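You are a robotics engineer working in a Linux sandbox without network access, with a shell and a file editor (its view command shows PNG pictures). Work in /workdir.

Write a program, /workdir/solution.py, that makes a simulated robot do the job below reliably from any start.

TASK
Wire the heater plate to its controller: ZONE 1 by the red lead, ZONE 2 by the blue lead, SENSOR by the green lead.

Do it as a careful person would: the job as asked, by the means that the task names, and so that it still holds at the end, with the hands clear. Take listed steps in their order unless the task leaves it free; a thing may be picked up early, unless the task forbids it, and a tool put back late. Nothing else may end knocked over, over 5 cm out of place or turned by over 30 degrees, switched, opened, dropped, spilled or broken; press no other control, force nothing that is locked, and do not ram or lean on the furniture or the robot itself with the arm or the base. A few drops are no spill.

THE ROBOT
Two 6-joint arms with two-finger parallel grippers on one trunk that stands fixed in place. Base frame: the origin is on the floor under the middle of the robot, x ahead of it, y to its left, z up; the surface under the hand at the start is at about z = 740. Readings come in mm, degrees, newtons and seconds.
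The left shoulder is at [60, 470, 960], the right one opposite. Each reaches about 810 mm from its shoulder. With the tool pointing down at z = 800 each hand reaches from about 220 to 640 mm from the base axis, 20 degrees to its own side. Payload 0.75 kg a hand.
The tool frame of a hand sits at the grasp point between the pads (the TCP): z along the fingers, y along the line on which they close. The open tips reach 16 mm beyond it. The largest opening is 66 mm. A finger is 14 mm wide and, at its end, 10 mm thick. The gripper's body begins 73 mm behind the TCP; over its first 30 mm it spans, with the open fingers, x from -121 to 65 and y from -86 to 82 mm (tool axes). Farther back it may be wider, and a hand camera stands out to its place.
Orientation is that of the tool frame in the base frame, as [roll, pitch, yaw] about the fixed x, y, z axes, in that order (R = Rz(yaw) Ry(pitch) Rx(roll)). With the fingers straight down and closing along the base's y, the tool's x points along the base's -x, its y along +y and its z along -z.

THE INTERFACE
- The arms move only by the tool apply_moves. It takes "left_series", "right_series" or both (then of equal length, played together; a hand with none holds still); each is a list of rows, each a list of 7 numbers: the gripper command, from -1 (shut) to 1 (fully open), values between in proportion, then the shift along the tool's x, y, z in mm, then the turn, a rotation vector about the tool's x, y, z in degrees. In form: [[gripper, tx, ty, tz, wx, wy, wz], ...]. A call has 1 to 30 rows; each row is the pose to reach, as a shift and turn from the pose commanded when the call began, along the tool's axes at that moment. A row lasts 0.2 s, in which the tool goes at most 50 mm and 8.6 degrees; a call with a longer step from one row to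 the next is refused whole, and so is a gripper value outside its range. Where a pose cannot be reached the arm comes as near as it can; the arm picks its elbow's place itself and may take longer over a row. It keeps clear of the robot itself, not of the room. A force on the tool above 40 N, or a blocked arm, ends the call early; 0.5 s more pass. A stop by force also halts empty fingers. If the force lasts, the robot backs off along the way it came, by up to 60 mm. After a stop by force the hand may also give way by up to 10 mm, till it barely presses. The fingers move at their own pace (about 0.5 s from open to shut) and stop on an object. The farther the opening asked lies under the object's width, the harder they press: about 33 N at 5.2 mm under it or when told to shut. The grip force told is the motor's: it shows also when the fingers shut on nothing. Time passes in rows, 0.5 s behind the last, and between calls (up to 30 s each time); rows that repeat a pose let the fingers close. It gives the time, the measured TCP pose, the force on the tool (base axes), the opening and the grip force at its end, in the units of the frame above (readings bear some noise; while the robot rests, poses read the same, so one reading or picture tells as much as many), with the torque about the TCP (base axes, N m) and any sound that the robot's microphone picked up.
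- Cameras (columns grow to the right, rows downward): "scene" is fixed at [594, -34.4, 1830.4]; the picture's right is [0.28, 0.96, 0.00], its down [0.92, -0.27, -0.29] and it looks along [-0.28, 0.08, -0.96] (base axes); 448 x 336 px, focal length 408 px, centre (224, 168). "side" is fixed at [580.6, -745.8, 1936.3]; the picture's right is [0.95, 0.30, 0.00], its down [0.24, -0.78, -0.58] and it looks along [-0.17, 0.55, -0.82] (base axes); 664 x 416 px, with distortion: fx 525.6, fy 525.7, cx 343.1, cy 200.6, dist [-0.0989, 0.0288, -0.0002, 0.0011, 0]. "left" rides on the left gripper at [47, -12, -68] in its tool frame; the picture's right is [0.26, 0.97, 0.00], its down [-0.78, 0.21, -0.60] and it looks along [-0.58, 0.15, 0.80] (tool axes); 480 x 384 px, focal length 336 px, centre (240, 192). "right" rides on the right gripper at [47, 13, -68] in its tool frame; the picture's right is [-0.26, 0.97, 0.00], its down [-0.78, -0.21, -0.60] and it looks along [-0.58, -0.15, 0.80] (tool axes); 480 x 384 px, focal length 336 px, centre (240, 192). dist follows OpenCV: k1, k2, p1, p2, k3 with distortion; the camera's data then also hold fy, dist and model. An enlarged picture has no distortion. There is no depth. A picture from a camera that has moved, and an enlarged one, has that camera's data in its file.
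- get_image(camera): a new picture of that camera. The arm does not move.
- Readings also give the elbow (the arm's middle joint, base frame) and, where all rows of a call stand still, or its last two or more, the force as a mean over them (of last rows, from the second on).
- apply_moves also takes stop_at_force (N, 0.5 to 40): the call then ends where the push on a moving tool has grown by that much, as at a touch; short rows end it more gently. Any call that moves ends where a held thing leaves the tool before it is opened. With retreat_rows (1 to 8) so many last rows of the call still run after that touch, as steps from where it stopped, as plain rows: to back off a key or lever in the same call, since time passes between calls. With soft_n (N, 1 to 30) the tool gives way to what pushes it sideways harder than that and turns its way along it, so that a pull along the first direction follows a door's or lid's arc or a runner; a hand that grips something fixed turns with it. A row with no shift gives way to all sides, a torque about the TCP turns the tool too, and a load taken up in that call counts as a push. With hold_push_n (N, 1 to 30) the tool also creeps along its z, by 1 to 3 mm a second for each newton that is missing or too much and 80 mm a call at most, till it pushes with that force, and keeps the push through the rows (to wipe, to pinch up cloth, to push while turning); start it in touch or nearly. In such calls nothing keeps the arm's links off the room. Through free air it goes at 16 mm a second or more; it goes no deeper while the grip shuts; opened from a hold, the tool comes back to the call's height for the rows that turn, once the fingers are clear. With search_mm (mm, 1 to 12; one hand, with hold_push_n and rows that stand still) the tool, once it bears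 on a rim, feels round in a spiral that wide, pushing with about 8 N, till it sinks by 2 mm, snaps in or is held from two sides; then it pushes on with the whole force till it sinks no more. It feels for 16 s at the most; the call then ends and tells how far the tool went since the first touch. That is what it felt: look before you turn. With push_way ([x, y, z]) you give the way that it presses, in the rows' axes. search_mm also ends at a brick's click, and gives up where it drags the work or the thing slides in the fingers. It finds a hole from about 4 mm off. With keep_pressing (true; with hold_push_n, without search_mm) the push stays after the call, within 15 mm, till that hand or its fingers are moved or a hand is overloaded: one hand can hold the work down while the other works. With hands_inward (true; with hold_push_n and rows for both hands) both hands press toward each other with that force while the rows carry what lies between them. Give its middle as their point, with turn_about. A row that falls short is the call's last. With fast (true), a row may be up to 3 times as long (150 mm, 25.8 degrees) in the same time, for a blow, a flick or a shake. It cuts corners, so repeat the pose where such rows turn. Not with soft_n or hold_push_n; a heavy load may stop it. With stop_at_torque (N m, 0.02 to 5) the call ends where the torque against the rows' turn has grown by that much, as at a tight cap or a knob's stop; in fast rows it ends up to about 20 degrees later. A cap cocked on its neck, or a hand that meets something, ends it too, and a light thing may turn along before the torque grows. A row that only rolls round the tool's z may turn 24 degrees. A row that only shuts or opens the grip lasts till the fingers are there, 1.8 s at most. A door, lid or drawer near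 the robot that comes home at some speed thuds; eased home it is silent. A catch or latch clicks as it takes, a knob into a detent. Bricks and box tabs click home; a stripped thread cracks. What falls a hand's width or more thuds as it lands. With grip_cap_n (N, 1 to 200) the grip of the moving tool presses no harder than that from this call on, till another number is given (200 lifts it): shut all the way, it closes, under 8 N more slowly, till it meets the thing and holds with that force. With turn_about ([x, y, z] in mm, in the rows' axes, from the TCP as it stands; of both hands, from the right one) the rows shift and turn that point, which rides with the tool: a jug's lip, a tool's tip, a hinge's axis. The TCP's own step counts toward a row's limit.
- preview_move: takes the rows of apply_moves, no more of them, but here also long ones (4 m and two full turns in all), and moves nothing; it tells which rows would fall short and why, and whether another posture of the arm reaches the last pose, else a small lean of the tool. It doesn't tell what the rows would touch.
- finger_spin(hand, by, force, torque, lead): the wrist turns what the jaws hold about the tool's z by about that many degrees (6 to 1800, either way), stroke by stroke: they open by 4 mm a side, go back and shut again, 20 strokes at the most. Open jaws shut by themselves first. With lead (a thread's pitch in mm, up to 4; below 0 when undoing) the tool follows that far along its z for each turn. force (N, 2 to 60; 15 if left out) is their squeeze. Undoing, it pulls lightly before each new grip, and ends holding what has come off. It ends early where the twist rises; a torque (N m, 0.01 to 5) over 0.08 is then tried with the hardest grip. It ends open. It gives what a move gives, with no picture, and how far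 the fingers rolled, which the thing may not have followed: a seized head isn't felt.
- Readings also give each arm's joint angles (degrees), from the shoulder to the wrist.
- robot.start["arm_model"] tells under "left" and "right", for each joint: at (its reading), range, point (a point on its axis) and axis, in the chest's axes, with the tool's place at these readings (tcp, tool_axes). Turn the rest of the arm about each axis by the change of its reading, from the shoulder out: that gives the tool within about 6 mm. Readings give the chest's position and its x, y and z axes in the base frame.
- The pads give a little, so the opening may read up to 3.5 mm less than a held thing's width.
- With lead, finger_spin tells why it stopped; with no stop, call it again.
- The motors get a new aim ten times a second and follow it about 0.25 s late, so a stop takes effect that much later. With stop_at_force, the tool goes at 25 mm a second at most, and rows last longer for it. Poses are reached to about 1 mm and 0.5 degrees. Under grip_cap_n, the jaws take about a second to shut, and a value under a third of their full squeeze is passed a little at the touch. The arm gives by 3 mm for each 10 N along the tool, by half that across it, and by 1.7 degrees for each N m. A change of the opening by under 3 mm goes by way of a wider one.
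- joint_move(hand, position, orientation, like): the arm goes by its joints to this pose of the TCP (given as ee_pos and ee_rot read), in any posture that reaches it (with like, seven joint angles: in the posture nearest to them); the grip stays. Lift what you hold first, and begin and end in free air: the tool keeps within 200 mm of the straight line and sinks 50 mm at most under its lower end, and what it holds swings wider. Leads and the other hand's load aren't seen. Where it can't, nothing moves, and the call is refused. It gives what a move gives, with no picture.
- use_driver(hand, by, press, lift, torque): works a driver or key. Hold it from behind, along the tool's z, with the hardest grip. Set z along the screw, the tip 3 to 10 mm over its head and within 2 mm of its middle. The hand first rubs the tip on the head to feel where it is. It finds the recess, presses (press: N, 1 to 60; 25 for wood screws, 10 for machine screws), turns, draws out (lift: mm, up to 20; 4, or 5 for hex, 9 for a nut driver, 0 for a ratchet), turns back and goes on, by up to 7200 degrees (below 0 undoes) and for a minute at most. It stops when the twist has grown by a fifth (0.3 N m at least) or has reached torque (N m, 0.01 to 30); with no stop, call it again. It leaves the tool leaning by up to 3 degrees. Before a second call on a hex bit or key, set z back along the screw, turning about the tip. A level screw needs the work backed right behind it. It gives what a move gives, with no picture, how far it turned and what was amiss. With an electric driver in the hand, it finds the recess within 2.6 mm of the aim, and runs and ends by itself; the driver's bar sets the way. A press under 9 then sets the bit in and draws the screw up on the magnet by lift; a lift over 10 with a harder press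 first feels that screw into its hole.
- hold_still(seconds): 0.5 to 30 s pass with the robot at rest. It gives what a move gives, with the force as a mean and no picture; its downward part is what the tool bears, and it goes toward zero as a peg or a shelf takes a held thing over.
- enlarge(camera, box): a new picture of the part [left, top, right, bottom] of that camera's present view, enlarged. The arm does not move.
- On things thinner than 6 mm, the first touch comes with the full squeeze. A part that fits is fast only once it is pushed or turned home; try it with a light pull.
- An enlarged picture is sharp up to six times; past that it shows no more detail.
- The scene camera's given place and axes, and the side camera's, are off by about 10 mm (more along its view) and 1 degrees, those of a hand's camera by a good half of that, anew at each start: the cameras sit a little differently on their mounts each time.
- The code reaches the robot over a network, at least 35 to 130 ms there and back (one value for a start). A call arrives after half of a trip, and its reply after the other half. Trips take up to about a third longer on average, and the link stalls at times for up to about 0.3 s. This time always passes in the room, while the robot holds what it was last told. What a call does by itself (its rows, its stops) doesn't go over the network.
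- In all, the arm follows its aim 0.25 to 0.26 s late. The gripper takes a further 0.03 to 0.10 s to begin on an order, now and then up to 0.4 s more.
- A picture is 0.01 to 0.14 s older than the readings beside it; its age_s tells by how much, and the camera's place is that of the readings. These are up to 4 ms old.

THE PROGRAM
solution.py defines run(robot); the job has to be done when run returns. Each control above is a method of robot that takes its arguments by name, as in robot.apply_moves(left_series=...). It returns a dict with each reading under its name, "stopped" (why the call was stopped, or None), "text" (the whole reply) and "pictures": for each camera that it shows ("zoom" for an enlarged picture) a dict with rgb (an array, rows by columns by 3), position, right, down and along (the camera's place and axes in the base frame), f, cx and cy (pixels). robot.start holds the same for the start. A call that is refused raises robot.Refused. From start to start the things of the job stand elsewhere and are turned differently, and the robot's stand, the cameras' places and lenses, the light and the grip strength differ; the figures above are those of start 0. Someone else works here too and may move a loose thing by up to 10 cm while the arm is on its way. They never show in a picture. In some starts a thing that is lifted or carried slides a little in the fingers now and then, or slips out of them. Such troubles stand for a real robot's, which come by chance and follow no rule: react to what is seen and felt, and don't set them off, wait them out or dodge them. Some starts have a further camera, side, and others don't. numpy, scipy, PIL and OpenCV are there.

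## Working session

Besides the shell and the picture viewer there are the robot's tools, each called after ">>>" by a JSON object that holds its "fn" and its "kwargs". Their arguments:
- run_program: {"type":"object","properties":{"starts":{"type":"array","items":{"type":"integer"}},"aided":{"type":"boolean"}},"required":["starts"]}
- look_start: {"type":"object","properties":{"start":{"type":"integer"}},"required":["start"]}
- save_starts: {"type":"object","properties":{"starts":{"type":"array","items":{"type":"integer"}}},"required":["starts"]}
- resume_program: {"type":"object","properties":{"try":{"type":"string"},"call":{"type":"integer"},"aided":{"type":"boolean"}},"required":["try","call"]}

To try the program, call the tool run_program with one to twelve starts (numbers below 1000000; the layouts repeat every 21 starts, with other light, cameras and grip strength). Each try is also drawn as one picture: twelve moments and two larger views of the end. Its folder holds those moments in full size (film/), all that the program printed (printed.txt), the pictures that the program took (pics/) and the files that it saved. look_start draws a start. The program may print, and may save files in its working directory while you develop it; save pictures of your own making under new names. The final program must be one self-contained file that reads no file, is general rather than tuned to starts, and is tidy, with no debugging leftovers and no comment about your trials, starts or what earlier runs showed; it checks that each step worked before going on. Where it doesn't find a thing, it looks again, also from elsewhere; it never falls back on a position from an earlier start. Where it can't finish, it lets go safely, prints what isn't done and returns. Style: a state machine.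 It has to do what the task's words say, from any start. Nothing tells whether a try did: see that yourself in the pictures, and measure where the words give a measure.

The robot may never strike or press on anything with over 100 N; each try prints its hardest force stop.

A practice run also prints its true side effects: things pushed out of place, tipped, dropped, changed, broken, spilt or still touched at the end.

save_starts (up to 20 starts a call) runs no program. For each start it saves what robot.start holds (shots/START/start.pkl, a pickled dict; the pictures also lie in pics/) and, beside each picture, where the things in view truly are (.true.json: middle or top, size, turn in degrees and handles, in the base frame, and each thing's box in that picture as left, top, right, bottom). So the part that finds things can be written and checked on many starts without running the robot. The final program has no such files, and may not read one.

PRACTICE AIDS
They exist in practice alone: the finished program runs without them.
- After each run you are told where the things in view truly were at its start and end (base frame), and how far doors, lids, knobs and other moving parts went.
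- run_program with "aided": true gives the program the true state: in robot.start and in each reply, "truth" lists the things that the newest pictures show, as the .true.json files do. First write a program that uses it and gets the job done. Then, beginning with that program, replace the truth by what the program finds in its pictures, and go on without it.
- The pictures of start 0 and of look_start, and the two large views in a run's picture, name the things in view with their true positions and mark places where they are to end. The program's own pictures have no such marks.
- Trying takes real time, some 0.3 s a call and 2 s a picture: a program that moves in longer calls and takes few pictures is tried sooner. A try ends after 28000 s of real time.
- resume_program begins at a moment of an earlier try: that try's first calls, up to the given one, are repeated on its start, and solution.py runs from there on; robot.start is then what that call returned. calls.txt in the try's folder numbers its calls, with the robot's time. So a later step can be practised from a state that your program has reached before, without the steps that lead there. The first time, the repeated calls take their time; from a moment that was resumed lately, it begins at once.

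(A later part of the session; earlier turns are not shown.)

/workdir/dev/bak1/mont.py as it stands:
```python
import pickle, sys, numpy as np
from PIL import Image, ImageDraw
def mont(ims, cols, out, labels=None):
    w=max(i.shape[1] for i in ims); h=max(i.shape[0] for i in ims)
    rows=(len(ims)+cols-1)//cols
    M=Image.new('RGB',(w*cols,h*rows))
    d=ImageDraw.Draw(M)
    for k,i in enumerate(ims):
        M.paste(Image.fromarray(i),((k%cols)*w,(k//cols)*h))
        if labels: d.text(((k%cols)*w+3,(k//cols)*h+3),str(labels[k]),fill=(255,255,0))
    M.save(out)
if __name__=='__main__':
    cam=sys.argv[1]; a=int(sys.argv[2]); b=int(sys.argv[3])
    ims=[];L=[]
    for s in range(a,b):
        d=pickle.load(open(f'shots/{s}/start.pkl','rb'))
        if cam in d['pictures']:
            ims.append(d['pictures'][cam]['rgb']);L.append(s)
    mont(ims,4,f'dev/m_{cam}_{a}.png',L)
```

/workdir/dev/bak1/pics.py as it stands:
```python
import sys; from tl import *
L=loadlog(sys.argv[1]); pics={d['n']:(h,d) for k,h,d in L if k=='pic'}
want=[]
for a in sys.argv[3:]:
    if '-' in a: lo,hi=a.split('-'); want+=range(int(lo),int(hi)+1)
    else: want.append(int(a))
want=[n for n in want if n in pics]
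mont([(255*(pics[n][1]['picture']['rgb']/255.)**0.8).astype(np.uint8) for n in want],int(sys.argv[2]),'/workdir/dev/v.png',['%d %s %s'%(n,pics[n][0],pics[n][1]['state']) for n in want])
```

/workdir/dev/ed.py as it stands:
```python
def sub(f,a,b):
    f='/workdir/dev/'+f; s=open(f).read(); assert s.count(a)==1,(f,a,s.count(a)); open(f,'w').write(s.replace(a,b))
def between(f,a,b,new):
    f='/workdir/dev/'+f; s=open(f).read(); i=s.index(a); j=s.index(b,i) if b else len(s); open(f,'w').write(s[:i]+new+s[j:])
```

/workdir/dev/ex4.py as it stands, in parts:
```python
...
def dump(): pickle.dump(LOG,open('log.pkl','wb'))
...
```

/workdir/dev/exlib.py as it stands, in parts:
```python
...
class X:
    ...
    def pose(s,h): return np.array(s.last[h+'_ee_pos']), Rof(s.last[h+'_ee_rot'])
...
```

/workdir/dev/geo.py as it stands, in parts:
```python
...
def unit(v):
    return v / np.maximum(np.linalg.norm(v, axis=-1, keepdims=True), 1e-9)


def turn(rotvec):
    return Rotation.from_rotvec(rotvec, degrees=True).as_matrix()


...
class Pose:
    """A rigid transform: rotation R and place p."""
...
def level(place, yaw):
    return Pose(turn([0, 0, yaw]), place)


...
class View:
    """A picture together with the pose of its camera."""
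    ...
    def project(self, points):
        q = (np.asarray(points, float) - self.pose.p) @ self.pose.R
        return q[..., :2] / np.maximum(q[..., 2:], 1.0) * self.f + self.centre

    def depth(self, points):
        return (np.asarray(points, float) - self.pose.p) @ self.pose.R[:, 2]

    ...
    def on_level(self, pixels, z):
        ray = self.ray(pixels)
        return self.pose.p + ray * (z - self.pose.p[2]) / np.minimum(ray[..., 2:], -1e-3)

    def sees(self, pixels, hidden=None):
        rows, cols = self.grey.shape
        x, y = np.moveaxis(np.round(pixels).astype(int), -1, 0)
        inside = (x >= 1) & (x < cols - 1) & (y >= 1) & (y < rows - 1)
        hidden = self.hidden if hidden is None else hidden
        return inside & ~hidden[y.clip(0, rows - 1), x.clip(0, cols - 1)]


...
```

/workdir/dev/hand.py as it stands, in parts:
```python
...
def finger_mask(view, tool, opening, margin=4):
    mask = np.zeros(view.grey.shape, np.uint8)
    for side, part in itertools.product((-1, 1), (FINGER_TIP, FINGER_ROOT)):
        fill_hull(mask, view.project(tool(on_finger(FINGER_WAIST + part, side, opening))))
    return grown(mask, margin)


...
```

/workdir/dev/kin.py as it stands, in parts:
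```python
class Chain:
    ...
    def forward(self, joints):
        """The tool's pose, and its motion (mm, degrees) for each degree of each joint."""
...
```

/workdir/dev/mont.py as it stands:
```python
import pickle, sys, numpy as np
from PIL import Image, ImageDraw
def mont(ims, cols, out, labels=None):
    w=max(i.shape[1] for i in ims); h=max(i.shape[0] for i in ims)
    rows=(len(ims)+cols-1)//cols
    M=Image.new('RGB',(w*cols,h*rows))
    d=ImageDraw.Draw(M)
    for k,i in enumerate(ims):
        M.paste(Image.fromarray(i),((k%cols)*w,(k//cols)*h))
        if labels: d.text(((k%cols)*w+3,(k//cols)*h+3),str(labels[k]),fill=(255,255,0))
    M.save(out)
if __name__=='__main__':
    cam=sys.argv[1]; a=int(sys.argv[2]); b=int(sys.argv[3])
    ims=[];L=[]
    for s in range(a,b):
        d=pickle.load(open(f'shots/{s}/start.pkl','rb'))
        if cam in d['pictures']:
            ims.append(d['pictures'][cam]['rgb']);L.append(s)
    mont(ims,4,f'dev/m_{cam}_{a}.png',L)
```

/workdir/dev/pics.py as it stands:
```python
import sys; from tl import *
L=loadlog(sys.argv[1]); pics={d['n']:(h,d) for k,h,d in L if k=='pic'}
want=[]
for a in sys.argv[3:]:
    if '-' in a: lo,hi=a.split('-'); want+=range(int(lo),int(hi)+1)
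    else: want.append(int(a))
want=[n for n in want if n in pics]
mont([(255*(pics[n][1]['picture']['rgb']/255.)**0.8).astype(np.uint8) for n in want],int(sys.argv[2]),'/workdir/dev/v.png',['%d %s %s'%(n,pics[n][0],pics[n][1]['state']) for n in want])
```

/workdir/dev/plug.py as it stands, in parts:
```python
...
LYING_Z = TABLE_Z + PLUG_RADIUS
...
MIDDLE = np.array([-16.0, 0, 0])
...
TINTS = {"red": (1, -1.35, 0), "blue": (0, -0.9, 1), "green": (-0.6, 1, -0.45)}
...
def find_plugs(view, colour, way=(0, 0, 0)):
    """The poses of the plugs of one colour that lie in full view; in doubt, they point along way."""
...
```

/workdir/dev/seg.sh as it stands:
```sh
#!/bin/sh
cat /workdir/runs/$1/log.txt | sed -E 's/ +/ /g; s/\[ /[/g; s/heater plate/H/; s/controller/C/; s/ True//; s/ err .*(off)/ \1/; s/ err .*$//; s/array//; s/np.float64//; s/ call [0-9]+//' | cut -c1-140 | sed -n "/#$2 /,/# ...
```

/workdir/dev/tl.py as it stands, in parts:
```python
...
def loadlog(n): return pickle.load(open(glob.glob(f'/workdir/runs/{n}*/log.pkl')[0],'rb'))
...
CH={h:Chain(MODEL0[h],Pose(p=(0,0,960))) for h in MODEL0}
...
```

```bash
cd /workdir/dev; cat > pl2.py <<'E'
from tl import *
PLAY = np.array([0.22, 1.0, 0.6, 0.25, 0.35, 0.25])
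D=pickle.load(open('/workdir/dev/pl.pkl','rb'))
def radii(h,q):
    ch=CH[h]; carried=Pose(); pts=[]
    for point,axis,angle in zip(ch.points,ch.axes,q-ch.rest):
        pts.append(carried(point)); R=turn(axis*angle); carried=carried@Pose(R,point-R@point)
    tool=carried@ch.tool; u=unit((pts[4]-pts[1])*[1,1,0])
    return (pts[2]-pts[1])@u,(pts[4]-pts[1])@u,(tool((0,0,-110))-pts[1])@u
for d in D: d['r']=radii(d['h'],d['q'])
E
python3 - <<'E'
import sys; sys.path.insert(0,'/workdir/dev')
from pl2 import *
L=loadlog('018_start19')
for k,h,d in L:
    if k=='pic': n=d['n']
    if k=='move' and 'n' in dir() and n in (95,96,97,98,109,110): 
        print(n,d['state'],'q0',d['q0'],'\n   aims',np.round(d['aims']-d['q0'],2).tolist(),'\n   dq',d['q']-d['q0'])
        J=CH[h].forward(d['q'])[1]
print(J[:3])
E
```

```text
95 descend q0 [ 38.6  12.  136.9  -9.2  39.7  93.4] 
   aims [[-1.76, 2.62, 0.98, 1.19, -2.41, -1.83], [-3.32, 4.31, 1.28, 2.21, -4.42, -3.53]] 
   dq [-3.4  3.5  0.6  2.5 -4.2 -4.2]
96 descend q0 [ 35.2  15.5 137.5  -6.7  35.5  89.2] 
   aims [[-1.02, 1.38, -0.67, 0.56, -0.67, -1.09], [-1.82, 1.76, -0.76, 0.88, -0.98, -1.93], [-1.82, 2.59, -0.75, 0.25, -1.81, -1.27], [-1.82, 3.43, -0.76, 0.11, -2.64, -1.11]] 
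   dq [-1.5  2.2 -0.8  0.1 -2.1 -0.9]
97 descend q0 [ 33.7  17.7 136.7  -6.6  33.4  88.3] 
   aims [[-0.28, -1.77, 0.78, 0.37, 1.16, -0.46], [-0.33, -2.55, 0.95, 0.49, 1.98, -0.66], [-0.39, -3.32, 1.12, 0.6, 2.81, -0.85], [-0.39, -0.49, 1.13, -0.03, 1.27, -0.19], [-0.39, 0.34, 1.14, -0.16, 0.44, -0.03], [-0.39, 1.18, 1.13, -0.3, -0.38, 0.14]] 
   dq [-0.4 -0.4  1.4  0.   0.4  0.1]
98 descend q0 [ 33.3  17.3 138.1  -6.6  33.8  88.4] 
   aims [[0.28, -1.48, -0.79, 0.34, 0.83, -0.38], [0.34, -1.94, -0.98, 0.43, 1.31, -0.51], [0.39, -2.4, -1.18, 0.51, 1.78, -0.64], [0.45, -2.85, -1.39, 0.59, 2.26, -0.76], [0.45, -0.02, -1.38, -0.04, 0.72, -0.1], [0.45, 0.81, -1.37, -0.18, -0.11, 0.06], [0.45, 1.65, -1.38, -0.32, -0.93, 0.24]] 
   dq [ 0.6  0.6 -1.5  0.3 -0.4 -0.6]
109 descend q0 [ 32.2  13.8 145.2  -7.2  17.   86.4] 
   aims [[-0.23, -1.83, 0.79, -0.27, 1.07, -0.28], [-0.24, -2.65, 0.97, -0.29, 1.8, -0.32], [-0.26, -3.48, 1.15, -0.3, 2.53, -0.36], [-0.27, -4.31, 1.31, -0.31, 3.28, -0.41], [-0.27, -1.34, 1.34, -0.68, 1.6, 0.48], [-0.27, -0.36, 1.35, -1.08, 0.62, 0.91], [-0.27, 0.62, 1.35, -1.53, -0.36, 1.37]] 
   dq [-0.2 -0.5  1.4 -0.5 -0.1  0.2]
110 descend q0 [ 32.   13.3 146.6  -7.7  16.9  86.6] 
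   aims [[-0.24, -1.71, -0.82, 0.82, 1.17, -0.84], [-0.26, -2.4, -1.05, 1.33, 1.98, -1.38], [-0.28, -3.08, -1.29, 1.8, 2.8, -1.87], [-0.3, -3.75, -1.53, 2.23, 3.61, -2.33], [-0.3, -0.79, -1.51, 1.45, 1.92, -1.53], [-0.3, 0.18, -1.49, 1.14, 0.94, -1.2], [-0.3, 1.16, -1.5, 0.8, -0.03, -0.84]] 
   dq [-0.1  0.3 -1.7 -0.4  0.3  0.3]
[[-2.22 -2.97 -7.08 -0.65 -2.68 -0.  ]
 [-3.84  1.85  4.41 -0.79  2.22  0.  ]
 [-0.   -4.43 -2.19 -0.05 -0.25 -0.  ]]
```

```bash
cd /workdir/dev; python3 - <<'E'
import sys; sys.path.insert(0,'/workdir/dev')
from pl2 import *
from scipy.optimize import least_squares
S=[d for d in D if d['state'] in ('descend','align','grip','release','hover') and np.abs(d['dq']).max()<20]
for j in range(6):
    R=[d for d in S if d['s0'][j]*d['s1'][j]<0 and d['dq'][j]*d['s1'][j]>0.05]
    y=np.array([(d['dc'][j]-d['dq'][j])*d['s1'][j]/2 for d in R]); r=np.array([d['r'] for d in R])
    x=r[:,2] if j!=2 else r[:,2]-r[:,0]
    fit=least_squares(lambda p:p[0]+p[1]*x/1000-y,[0,0],loss='soft_l1',f_scale=0.05)
    res=-fit.fun
    print('joint',j,len(R),'fit',fit.x,'x range',np.percentile(x,[2,50,98]),'mad sd %.3f -> %.3f'%(1.48*np.median(abs(y-np.median(y))),1.48*np.median(abs(res))),'vs PLAY %.3f'%(1.48*np.median(abs(y-PLAY[j]))))
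    for st in ('descend','align','grip','release','hover'):
        for s in (1,-1):
            k=np.array([d['state']==st and d['s1'][j]==s for d in R])
            if k.sum()>5: print('     ',st,s,k.sum(),'%.2f ±%.2f'%(np.median(res[k]),1.48*np.median(abs(res[k]-np.median(res[k])))),end=';')
    print()
    if j in (1,2):
        g=collections.defaultdict(list)
        for d,e in zip(R,res): g[d['f'][4:].replace('start','')+d['h'][0]].append(e)
        print('    ',' '.join('%s:%.2f'%(k,np.median(v)) for k,v in sorted(g.items()) if len(v)>4))
E
```

```text
joint 0 411 fit [ 0.15 -0.01] x range [234.79 403.2  607.24] mad sd 0.083 -> 0.083 vs PLAY 0.131
      descend 1 126 -0.02 ±0.08;      descend -1 206 0.02 ±0.09;      align -1 47 0.01 ±0.08;      hover 1 10 -0.04 ±0.02;      hover -1 19 -0.06 ±0.15;
joint 1 266 fit [0.56 1.28] x range [240.25 414.92 599.83] mad sd 0.173 -> 0.133 vs PLAY 0.204
      descend 1 18 0.04 ±0.09;      descend -1 20 0.02 ±0.18;      align 1 26 -0.07 ±0.12;      grip -1 193 0.00 ±0.13;      hover 1 8 -0.05 ±0.05;
     12l:-0.11 12r:-0.04 15l:0.04 16r:-0.03 17l:-0.04 17r:0.13 18r:-0.08 19l:0.02 19r:-0.04 1r:-0.09 3l:0.12 3r:-0.00 4l:-0.04 4r:0.10 5l:0.01 5r:0.14 6r:-0.04 8l:0.09 8r:-0.03 9r:-0.02
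joint 2 403 fit [0.32 0.25] x range [105.32 197.98 322.57] mad sd 0.144 -> 0.145 vs PLAY 0.352
      descend 1 68 0.03 ±0.15;      descend -1 242 -0.01 ±0.13;      align -1 41 0.09 ±0.15;      grip 1 36 -0.09 ±0.16;      hover 1 9 -0.04 ±0.12;
     10l:0.02 10r:-0.02 11l:-0.02 11r:0.02 12l:-0.07 12r:-0.05 14r:0.05 15l:-0.03 16l:-0.01 16r:0.05 17l:0.11 17r:-0.03 18l:-0.06 18r:0.07 19l:-0.11 19r:-0.03 1l:0.01 1r:0.10 20l:0.01 20r:-0.09 3l:0.09 3r:0.03 4l:0.02 4r:-0.10 5l:-0.07 5r:0.03 6l:0.02 6r:0.17 7r:-0.11 8l:-0.03 8r:0.06 9r:0.01
joint 3 326 fit [ 0.16 -0.12] x range [239.63 417.72 616.32] mad sd 0.169 -> 0.164 vs PLAY 0.260
      descend 1 51 -0.04 ±0.21;      descend -1 49 0.07 ±0.21;      align 1 16 0.03 ±0.26;      grip 1 176 -0.00 ±0.13;      grip -1 12 0.07 ±0.13;      hover -1 16 -0.06 ±0.09;
joint 4 273 fit [0.23 0.03] x range [244.04 412.98 621.23] mad sd 0.147 -> 0.146 vs PLAY 0.195
      descend 1 25 0.03 ±0.09;      descend -1 26 0.08 ±0.19;      align 1 19 0.01 ±0.13;      grip 1 193 -0.01 ±0.16;      hover -1 7 -0.08 ±0.17;
joint 5 482 fit [0.12 0.03] x range [245.47 414.41 602.76] mad sd 0.215 -> 0.215 vs PLAY 0.273
      descend 1 123 0.06 ±0.22;      descend -1 131 -0.05 ±0.22;      align -1 17 0.05 ±0.28;      grip 1 12 0.11 ±0.20;      grip -1 178 0.01 ±0.20;      hover 1 12 -0.01 ±0.05;
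```

```bash
cd /workdir/dev; grep -l search_mm *.py bak1/*.py; grep -n "search_mm" *.py | head; grep -l -r "search_mm" ../runs/*/calls.txt | head -20; cat pu.py; ./seg.sh 018_start4 66 108 | cut -c1-120
```

```text
import sys,glob,re
for f in sorted(sum([glob.glob(f'/workdir/runs/{a}*/log.txt') for a in sys.argv[1:]],[])):
    L=[re.sub(r' +',' ',l.rstrip()).replace('[ ','[').replace('heater plate','H').replace('controller','C') for l in open(f)]
    cur=None
    for l in L:
        if l.startswith('PLAN'): job=' '.join(l.split()[4:6])
        if l.startswith('HOVER'): g=' '.join(l.split()[4:6])
        if l.startswith('ALIGN'): roll=l.split()[4]
        if ' held ' in l: held=re.findall(r'\[[^\]]*\]',l)[:2]
        if l.startswith('PUSH'): cur=[];snap='';continue
        if cur is not None:
            if l.startswith(' off'):
                o,F=re.findall(r'\[([^\]]*)\]',l)[:2]; cur.append('%.0f/%.0f'%(float(o.split()[0]),-float(F.split()[0])))
            elif l.startswith(' heard'): cur.append('SNAP'*('snap' in l)+'F40'*('force' in l))
            elif l[0]!=' ' or '#' in l:
                print(f.split('/')[-2][2:],job,g,'r'+roll,*held,' '.join(cur)); cur=None
 #66 face 142/156 [589.6 -133.6 784.5] 11.5
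 #66 socket blue [-2.1 0.2 1.3] q0.74 T[559. -76. 785.] y9 t1
 #67 loose {'b': [(454, 256, 74)]}
HOVER 283s left [34 16 0 180] (([440., 390.]), 55)
 #68 plug [430.7 232.8 724.9] y70.8 t-3.2 miss [80.4 8.9 102.9] T[440. 236. 753.] y53 t-17
HOVER 297s left [34 -16 0 0] None
 #69 plug False [430.7 232.8 724.9] y70.8 t-3.2 miss [-73.7 22.3 67.4] T[440. 236. 753.] y53 t-17
 #70 loose {'b': [(451, 236, 68)], 'g': [(319, 289, 50)]}
HOVER 311s left [45 -16 0 0] None
 #71 plug False [446. 221.6 749.5] y68.7 t0.0 miss [-82.1 30.9 51.1] T[440. 236. 753.] y53 t-17
 #72 loose {'b': [(451, 236, 67)], 'g': [(318, 289, 51)]}
HOVER 321s left [34 -16 0 0] None
 #73 plug [447.3 217.9 749.5] y73.5 t-0.1 miss [-65.4 37.6 67.3] T[440. 236. 753.] y53 t-17
DESCEND 326s ('red', (1.0))
 #74 plug [446.6 225.6 751.2] y64.3 t-1.1 miss [-18.9 -15.8 35.8] T[440. 236. 753.] y53 t-17
 #75 plug [444. 224.9 752.9] y67.7 t-4.3 miss [-14.3 -10.5 23.8] T[443. 243. 752.] y57 t-12
 #76 plug False [444. 224.9 752.9] y67.7 t-4.3 miss [-8.8 -4.7 26.8] T[443. 247. 753.] y54 t-17
 #77 plug [440.3 227.6 755.4] y73.5 t-9.7 miss [1.5 -3.7 7.3] T[441. 243. 753.] y51 t-17
 #78 plug [441.1 228.3 754.6] y69.2 t-10.4 miss [3. -0.8 -0.4] T[441. 243. 754.] y51 t-17
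 width 18.0
 heard None stopped in row 4 (left hand): the force on the tool passed its limit at 40 N (the readings
RECOVER 338s blue C 
 heard pop 
SURVEY 341s
 #79 loose {'b': [(455, 259, 65)]}
 #80 loose {'b': [(455, 281, 60)]}
 #81 loose {'g': [(308, -268, -51)]}
 #82 loose {'g': [(307, -264, -51)]}
 #83 loose {'b': [(460, 246, 67)], 'g': [(317, 294, 51)]}
HOVER 366s left [45 -16 0 0] None
 #84 plug [463.1 230.5 739.6] y68.3 t0.1 miss [-85.6 35. 67.2] T[449. 245. 749.] y65 t-2
DESCEND 371s ('red', (1.0))
 #85 plug [455. 231.6 742.7] y62.8 t-5.3 miss [-18.1 -19.4 27.4] T[449. 245. 749.] y65 t-2
 #86 plug [450.3 231.4 747.9] y63.8 t-8.8 miss [-1.2 -11.2 15.6] T[448. 250. 750.] y65 t-7
 #87 plug [447.8 230.5 746.6] y63.7 t-4.9 miss [1.8 -1.5 23.7] T[446. 250. 750.] y67 t-1
 #88 plug [449.9 227.7 746.8] y59.0 t-3.9 miss [-0.6 1.1 16.7] T[449. 247. 750.] y61 t-1
 #89 plug [453.3 223.2 747. ] y52.9 t-4.4 miss [-1. -1.5 6.1] T[452. 244. 749.] y56 t-2
 #90 plug [454.1 222. 747. ] y49.8 t-4.7 miss [1.5 -2.1 5.5] T[455. 244. 749.] y53 t-2
 #91 plug [455.5 221.7 745.6] y47.4 t-2.6 miss [-0.5 -0.9 6.5] T[457. 244. 749.] y51 t0
HOVER 386s left [45 0 0 0] None
 #92 plug [461.3 227.1 741.6] y56.7 t-4.3 miss [-95.4 17.2 55.6] T[451. 247. 750.] y59 t-1
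 #93 plug [456. 230.7 745.7] y56.6 t-2.4 miss [-17.7 -9.3 26.8] T[451. 247. 750.] y59 t-1
 #94 plug [454.8 230.6 747.3] y56.8 t-2.6 miss [0.2 0.8 11.6] T[451. 247. 750.] y59 t-1
 #95 plug [457.7 228.5 746.9] y51.8 t-2.8 miss [0.3 -1.8 5. ] T[454. 244. 750.] y54 t-1
 #96 plug [456.9 225.9 747.1] y52.2 t-3.7 miss [-1.7 -1.8 2.3] T[455. 244. 749.] y55 t-2
 width 17.0
 #97 held 16.9 [2.3 -0.1 -2.7] [0. -0.7 -1.1] q0.54 T[448. 247. 782.] y53 t-1
CARRY 399s
 #98 held 16.4 [1.7 0.3 -1.8] [0. 0.5 0.6] q0.43 T[444. 172. 842.] y12 t3
 #98 face 152/154 [504.6 160.2 784.5] 5.3
ALIGN 402s 7 D429 [57.3 29.5 103.1 -65.4 50.4 108.4]
 #99 held 16.4 [0.8 0.3 -1.7] [0. 0.1 0.6] q0.45 T[462. 172. 789.] y10 t4
 #99 face 92/101 [504.6 160.2 784.5] 5.3 off [-14.2 -2.2 6.3]
 #100 held 16.4 [-2. 0.1 -1.2] [-0. -2.5 0.2] q0.58 T[470. 176. 782.] y9 t3
 #100 face 86/89 [504.6 160.5 784.5] 5.6 off [-8.1 -0. -0.3]
PUSH 407s
 off [0.6 -0.2 -2.4] F [-9.4 9.4 5.6] 16.4 T[477. 176. 781.] y8 t0
 off [0.5 -0.3 -3.1] F [-12.2 9.3 5.8] 16.4 T[477. 176. 780.] y7 t0
 off [0.7 -0.8 -2.7] F [-17.5 11.6 6.6] 16.4 T[477. 175. 780.] y7 t0
 off [0. -0.8 -3.5] F [4.5 -6.7 -2. ] 16.4 T[477. 176. 780.] y8 t0
 off [-15.6 1.6 -6.6] F [6.9 -9. -7.7] 16.4 T[462. 177. 777.] y7 t-1
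 #101 held 16.4 [-1.9 0.1 -1.2] [-0. -2.6 0. ] q0.62 T[461. 177. 777.] y7 t-1
ALIGN 412s 7 D435 [53.4 37.3 102.2 -69.2 41.4 111.2]
 #102 held 16.4 [-2.6 0.1 -1.1] [-0. -2.5 0.1] q0.60 T[474. 174. 786.] y9 t0
 #102 face 91/101 [504.6 160.7 784.5] 5.7 off [-5.4 -2.4 1.7]
 #103 held 16.4 [-3.3 0. -1. ] [-0. -2.3 0.1] q0.56 T[473. 176. 784.] y8 t0
 #103 face 82/85 [504.6 160.6 784.5] 5.7 off [-5.9 -0.1 -0.1]
PUSH 416s
 off [1.7 0.3 0.2] F [-10.5 11.6 7.1] 16.4 T[481. 177. 785.] y9 t1
 off [3.4 0. 0.3] F [-12.9 11.3 6.8] 16.4 T[483. 177. 785.] y8 t1
 off [4.4 0.7 0.1] F [-14.8 11.8 8.6] 16.4 T[484. 178. 785.] y8 t0
 off [5.6 0.3 0.4] F [-18.5 12.8 10.1] 16.4 T[485. 178. 785.] y8 t0
 off [7.7 0.3 0.7] F [-17.3 11. 7.7] 16.4 T[487. 178. 785.] y8 t1
 heard snap 
 off [10.1 0.6 0.8] F [-20.7 11.7 9.6] 16.4 T[489. 178. 785.] y8 t1
 off [10.3 0.7 0.5] F [-1.2 -1.8 0.9] 16.4 T[489. 178. 785.] y8 t1
 #104 face 119/125 [504.5 160.5 784.5] 5.6
 #104 socket blue [-1. -0.1 1. ] q0.64 T[489. 178. 785.] y8 t1
SURVEY 425s
 #105 loose {}
 #106 loose {}
 #107 loose {'g': [(308, -268, -51)]}
 #108 loose {'g': [(306, -265, -51)]}
```

```bash
cd /workdir/dev; ./seg.sh 018_start4 4 28 | cut -c1-130;  python3 pics.py 018_start4 4 12-13 16-19 24 27 28 67 73 78
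```

```text
 #4 loose {'r': [(457, 308, 53)]}
 #5 loose {'r': [(454, 328, 51)]}
 mount [51.5 -4.4 -76.9] [-0.1 -0.1 -0.1] 0.96
 #6 loose {'r': [(474, -273, -48)], 'b': [(531, -191, -42)]}
HOVER 44s right [28 16 0 0] (([410., -390.]), -55)
 #7 plug [525.4 -182.9 749.1] y-40.6 t0.5 miss [-69.6 -20.2 77.7] T[513. -179. 749.] y-42 t0
 #8 plug [518.2 -181.8 751.1] y-40.4 t1.9 miss [-4.2 4.4 36.9] T[513. -179. 749.] y-42 t0
 #9 plug [518.7 -182.3 752.1] y-40.6 t1.4 miss [-0.6 -3. 11.3] T[513. -179. 749.] y-42 t0
 #10 plug [517.7 -182.4 751.8] y-40.3 t1.1 miss [1.5 4.8 1.4] T[513. -179. 749.] y-42 t0
 #11 plug [518.1 -182.5 751.8] y-40.5 t1.4 miss [-0.8 -0.3 0.7] T[513. -179. 749.] y-42 t0
 width 17.6
 #12 held 17.6 [2.9 -0.6 -0.1] [0. -2.1 -0.1] q0.64 T[512. -180. 788.] y-26 t1
SET_DOWN 59s
SURVEY 68s
 #13 loose {'r': [(479, -287, -19)], 'g': [(311, -260, -50)]}
 #14 loose {'r': [(476, -286, -19)], 'b': [(405, -383, -56)], 'g': [(306, -258, -51)]}
 mount [49.1 13.6 -67. ] [0. -0. 0.] 0.99
 #15 loose {'r': [(471, 231, 41)], 'b': [(409, 208, 74)]}
 #16 loose {}
 mount [51.5 -4.5 -76.9] [-0. -0. -0.] 0.96
 #17 loose {'r': [(472, 207, 39)], 'b': [(411, 186, 73)]}
HOVER 92s left [28 -16 0 0] (([320., 210.]), 55)
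 #18 plug [410.5 174.1 738. ] y71.7 t-1.4 miss [-75.6 20.2 88.5] T[402. 184. 749.] y72 t2
DESCEND 98s ('red', (-1.0))
 #19 plug [404.5 170.2 744.2] y71.1 t-0.8 miss [-2.5 8.3 28.7] T[402. 184. 749.] y72 t2
 #20 plug [404.4 169.9 744.3] y71.1 t-0.5 miss [-2.5 9.8 25.5] T[402. 184. 749.] y72 t2
 #21 plug [404.3 170.3 745.1] y71.4 t0.9 miss [1.5 -2.1 24.1] T[402. 184. 749.] y72 t2
 #22 plug [404.7 171.5 744.7] y71.6 t1.1 miss [-5.3 -0.7 15.3] T[402. 184. 749.] y72 t2
 #23 plug [403.4 172.6 744.7] y73.1 t-1.3 miss [0.7 -1.1 0.7] T[401. 185. 749.] y74 t0
 width 16.6
 #24 held 16.5 [-2.7 0.2 3. ] [-0. 4.9 -0. ] q0.46 T[398. 185. 792.] y58 t-3
SET_DOWN 109s
SURVEY 117s
 #25 loose {'b': [(328, 230, 57)]}
 #26 loose {'b': [(329, 258, 56)]}
 mount [51.4 -4.5 -76.7] [-0. -0. -0.] 0.96
 #27 loose {'r': [(462, -274, -33)], 'g': [(312, -259, -51)]}
 #28 loose {'r': [(458, -275, -33)], 'b': [(414, -343, -49)], 'g': [(307, -258, -51)]}
```

View /workdir/dev/v.png

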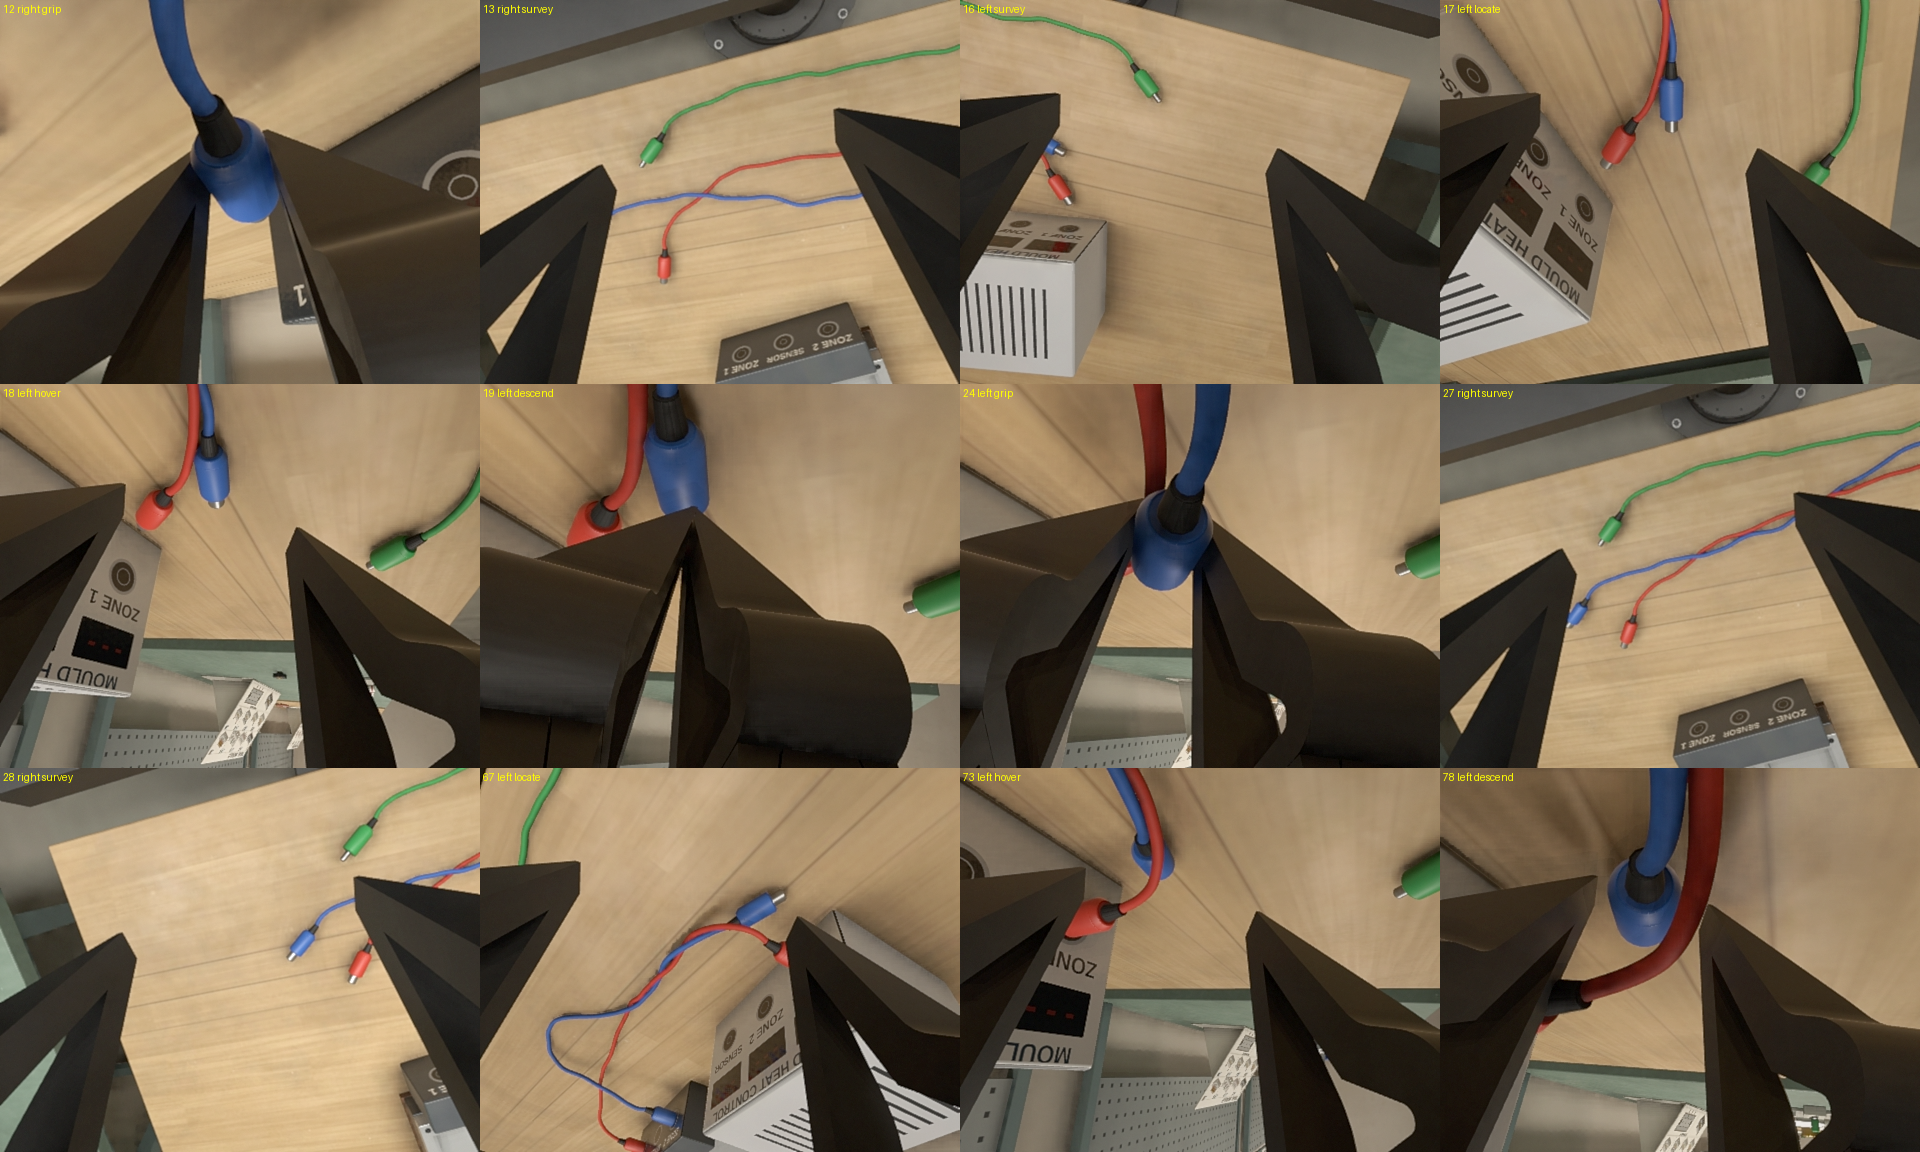

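```bash
cd /workdir/dev; cat > rc.py <<'E'
"""recall of find_plugs in survey pictures"""
from tl import *
import multiprocessing as mp
def mkview(d):
    T=Pose(*d['tool']); v=View(d['picture'],T@Pose(*d['mount'])); v.hidden=finger_mask(v,T,d['opening']); return v
def one(f):
    out=[]
    for k,h,d in pickle.load(open(f,'rb')):
        if k!='pic' or d['state'] not in ('survey','locate','search'): continue
        v=mkview(d)
        for c in TINTS:
            P=find_plugs(v,c); used=set()
            for t in d['truth'] or []:
                if t['name']!=c+' plug': continue
                b=np.array(t['box'],float); mid=(b[:2]+b[2:])/2
                near=[i for i,p in enumerate(P) if np.linalg.norm(v.project(p(MIDDLE))-mid)<0.35*np.linalg.norm(b[2:]-b[:2])+4]; used|=set(near)
                if t['centre'][2]>770: continue
                corners=np.array([[b[0],b[1]],[b[2],b[1]],[b[0],b[3]],[b[2],b[3]],mid])
                p=P[near[0]] if near else None
                out.append(dict(f=f.split('/')[-2],n=d['n'],c=c,state=d['state'],vis=v.sees(corners).all(),box=b,found=p and (p.p[2],(p.yaw-t['yaw']-90+180)%360-180,np.linalg.norm(v.on_level(v.project(p(MIDDLE)),LYING_Z)[:2]-t['centre'][:2])),dist=np.linalg.norm(v.pose.p-t['centre'])))
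            for i,p in enumerate(P):
                if i not in used: out.append(dict(f=f.split('/')[-2],n=d['n'],c=c,false=p.p,px=v.project(p.p)))
    return out
if __name__=='__main__':
    F=sorted(sum((glob.glob(f'/workdir/runs/{p}*/log.pkl') for p in sys.argv[1:]),[]))
    with mp.Pool(2) as pool: R=sum(pool.map(one,F),[])
    pickle.dump(R,open('rc.pkl','wb'))
    for c in TINTS:
        V=[r for r in R if r.get('vis') and r['c']==c]; Fd=np.array([r['found'] for r in V if r['found']])
        print(c,'visible',len(V),'found',len(Fd),'z ok',((Fd[:,0]>710)&(Fd[:,0]<795)).sum(),'z pct',np.percentile(Fd[:,0],[0,2,16,50,84,98,100]),'yaw>25:',(abs(Fd[:,1])>25).sum(),'err',np.percentile(Fd[:,2],[50,90,100]))
    print('missed',[(r['f'][4:],r['n'],r['c'][0]) for r in R if r.get('vis') and not r['found']])
    print('false',[(r['f'][4:],r['n'],r['c'][0],r['false'].round().tolist()) for r in R if 'false' in r and 680<r['false'][2]<820 and 150<r['false'][0]<800])
E
time python3 rc.py 018
```

```text
multiprocessing.pool.RemoteTraceback: 
"""
Traceback (most recent call last):
  File "/workdir/dev/rc.py", line 15, in one
    b=np.array(t['box'],float); mid=(b[:2]+b[2:])/2
               ~^^^^^^^
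KeyError: 'box'
"""

The above exception was the direct cause of the following exception:

Traceback (most recent call last):
  File "/workdir/dev/rc.py", line 26, in <module>
    with mp.Pool(2) as pool: R=sum(pool.map(one,F),[])
                                   ~~~~~~~~^^^^^^^
KeyError: 'box'

real	0m1.719s
user	0m1.923s
sys	0m0.521s
```

```bash
cd /workdir/dev; python3 - <<'E'
from tl import *
L=loadlog('018_start4')
d=[d for k,h,d in L if k=='pic' and d['n']==16][0]
for t in d['truth']: print(t)
E
```

```text
{'name': 'red lead', 'centre': [378.0, -46.0, 745.0], 'corners': [[420.0, 183.0, 751.0], [404.0, -255.0, 745.0], [438.0, -271.0, 749.0], [437.0, 193.0, 752.0]], 'top_z': 752.0}
{'name': 'red plug', 'centre': [457.0, 209.0, 750.0], 'size': [19.0, 19.0, 56.0], 'yaw': -51.0, 'tilt': 87, 'foot_top_z': [737.0, 763.0]}
{'name': 'red plug', 'centre': [463.0, -280.0, 749.0], 'size': [19.0, 19.0, 56.0], 'yaw': -108.0, 'tilt': 90, 'foot_top_z': [740.0, 759.0]}
{'name': 'blue lead', 'centre': [390.0, -95.0, 745.0], 'corners': [[380.0, -343.0, 747.0], [384.0, -347.0, 749.0], [395.0, 159.0, 748.0], [395.0, 159.0, 748.0]], 'top_z': 749.0}
{'name': 'blue plug', 'centre': [402.0, 184.0, 749.0], 'size': [19.0, 19.0, 56.0], 'yaw': -18.0, 'tilt': 92, 'foot_top_z': [736.0, 762.0]}
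{'name': 'blue plug', 'centre': [399.0, -369.0, 749.0], 'size': [19.0, 19.0, 56.0], 'yaw': -145.0, 'tilt': 90, 'foot_top_z': [737.0, 761.0]}
{'name': 'green lead', 'centre': [260.0, 25.0, 744.0], 'corners': [[277.0, 274.0, 748.0], [277.0, -225.0, 748.0], [282.0, -228.0, 749.0], [282.0, 278.0, 749.0]], 'top_z': 749.0}
{'name': 'green plug', 'centre': [299.0, 298.0, 749.0], 'size': [19.0, 19.0, 56.0], 'yaw': -40.0, 'tilt': 90, 'foot_top_z': [740.0, 759.0]}
{'name': 'green plug', 'centre': [299.0, -248.0, 749.0], 'size': [19.0, 19.0, 56.0], 'yaw': -140.0, 'tilt': 90, 'foot_top_z': [740.0, 759.0]}
{'name': 'heat controller', 'centre': [580.0, 190.0, 805.0], 'size': [200.0, 150.0, 130.0], 'yaw': -82.0, 'tilt': 0, 'foot_top_z': [740.0, 870.0]}
```

```bash
cd /workdir/dev; python3 - <<'E'
from ed import *
sub('rc.py',"b=np.array(t['box'],float); mid=(b[:2]+b[2:])/2","tp=level(t['centre'],t['yaw']+90); q=v.project(tp([(x,y,0) for x in (-38,38) for y in (-20,20)])); b=np.r_[q.min(0),q.max(0)]; mid=v.project(tp.p)")
sub('rc.py',"<0.35*np.linalg.norm(b[2:]-b[:2])+4]","<70*v.f/v.depth(tp.p)]")
sub('rc.py',"corners=np.array([[b[0],b[1]],[b[2],b[1]],[b[0],b[3]],[b[2],b[3]],mid])","corners=np.r_[q,[mid]]")
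E
time python3 rc.py 018
```

```text
red visible 102 found 102 z ok 101 z pct [705.51 713.6  721.21 732.57 743.05 749.53 759.57] yaw>25: 0 err [11.76 26.91 36.32]
blue visible 137 found 137 z ok 120 z pct [697.25 704.36 710.6  720.28 735.57 740.28 744.3 ] yaw>25: 3 err [13.06 31.12 53.45]
green visible 185 found 183 z ok 170 z pct [701.7  704.8  713.51 723.43 737.53 742.37 753.54] yaw>25: 0 err [11.59 25.62 59.64]
missed [('start17', 114, 'g'), ('start9', 149, 'g')]
false [('start10', 5, 'r', [618.0, 232.0, 735.0]), ('start10', 15, 'r', [626.0, 236.0, 726.0])]
real	1m45.991s
user	2m27.860s
sys	0m18.219s
```

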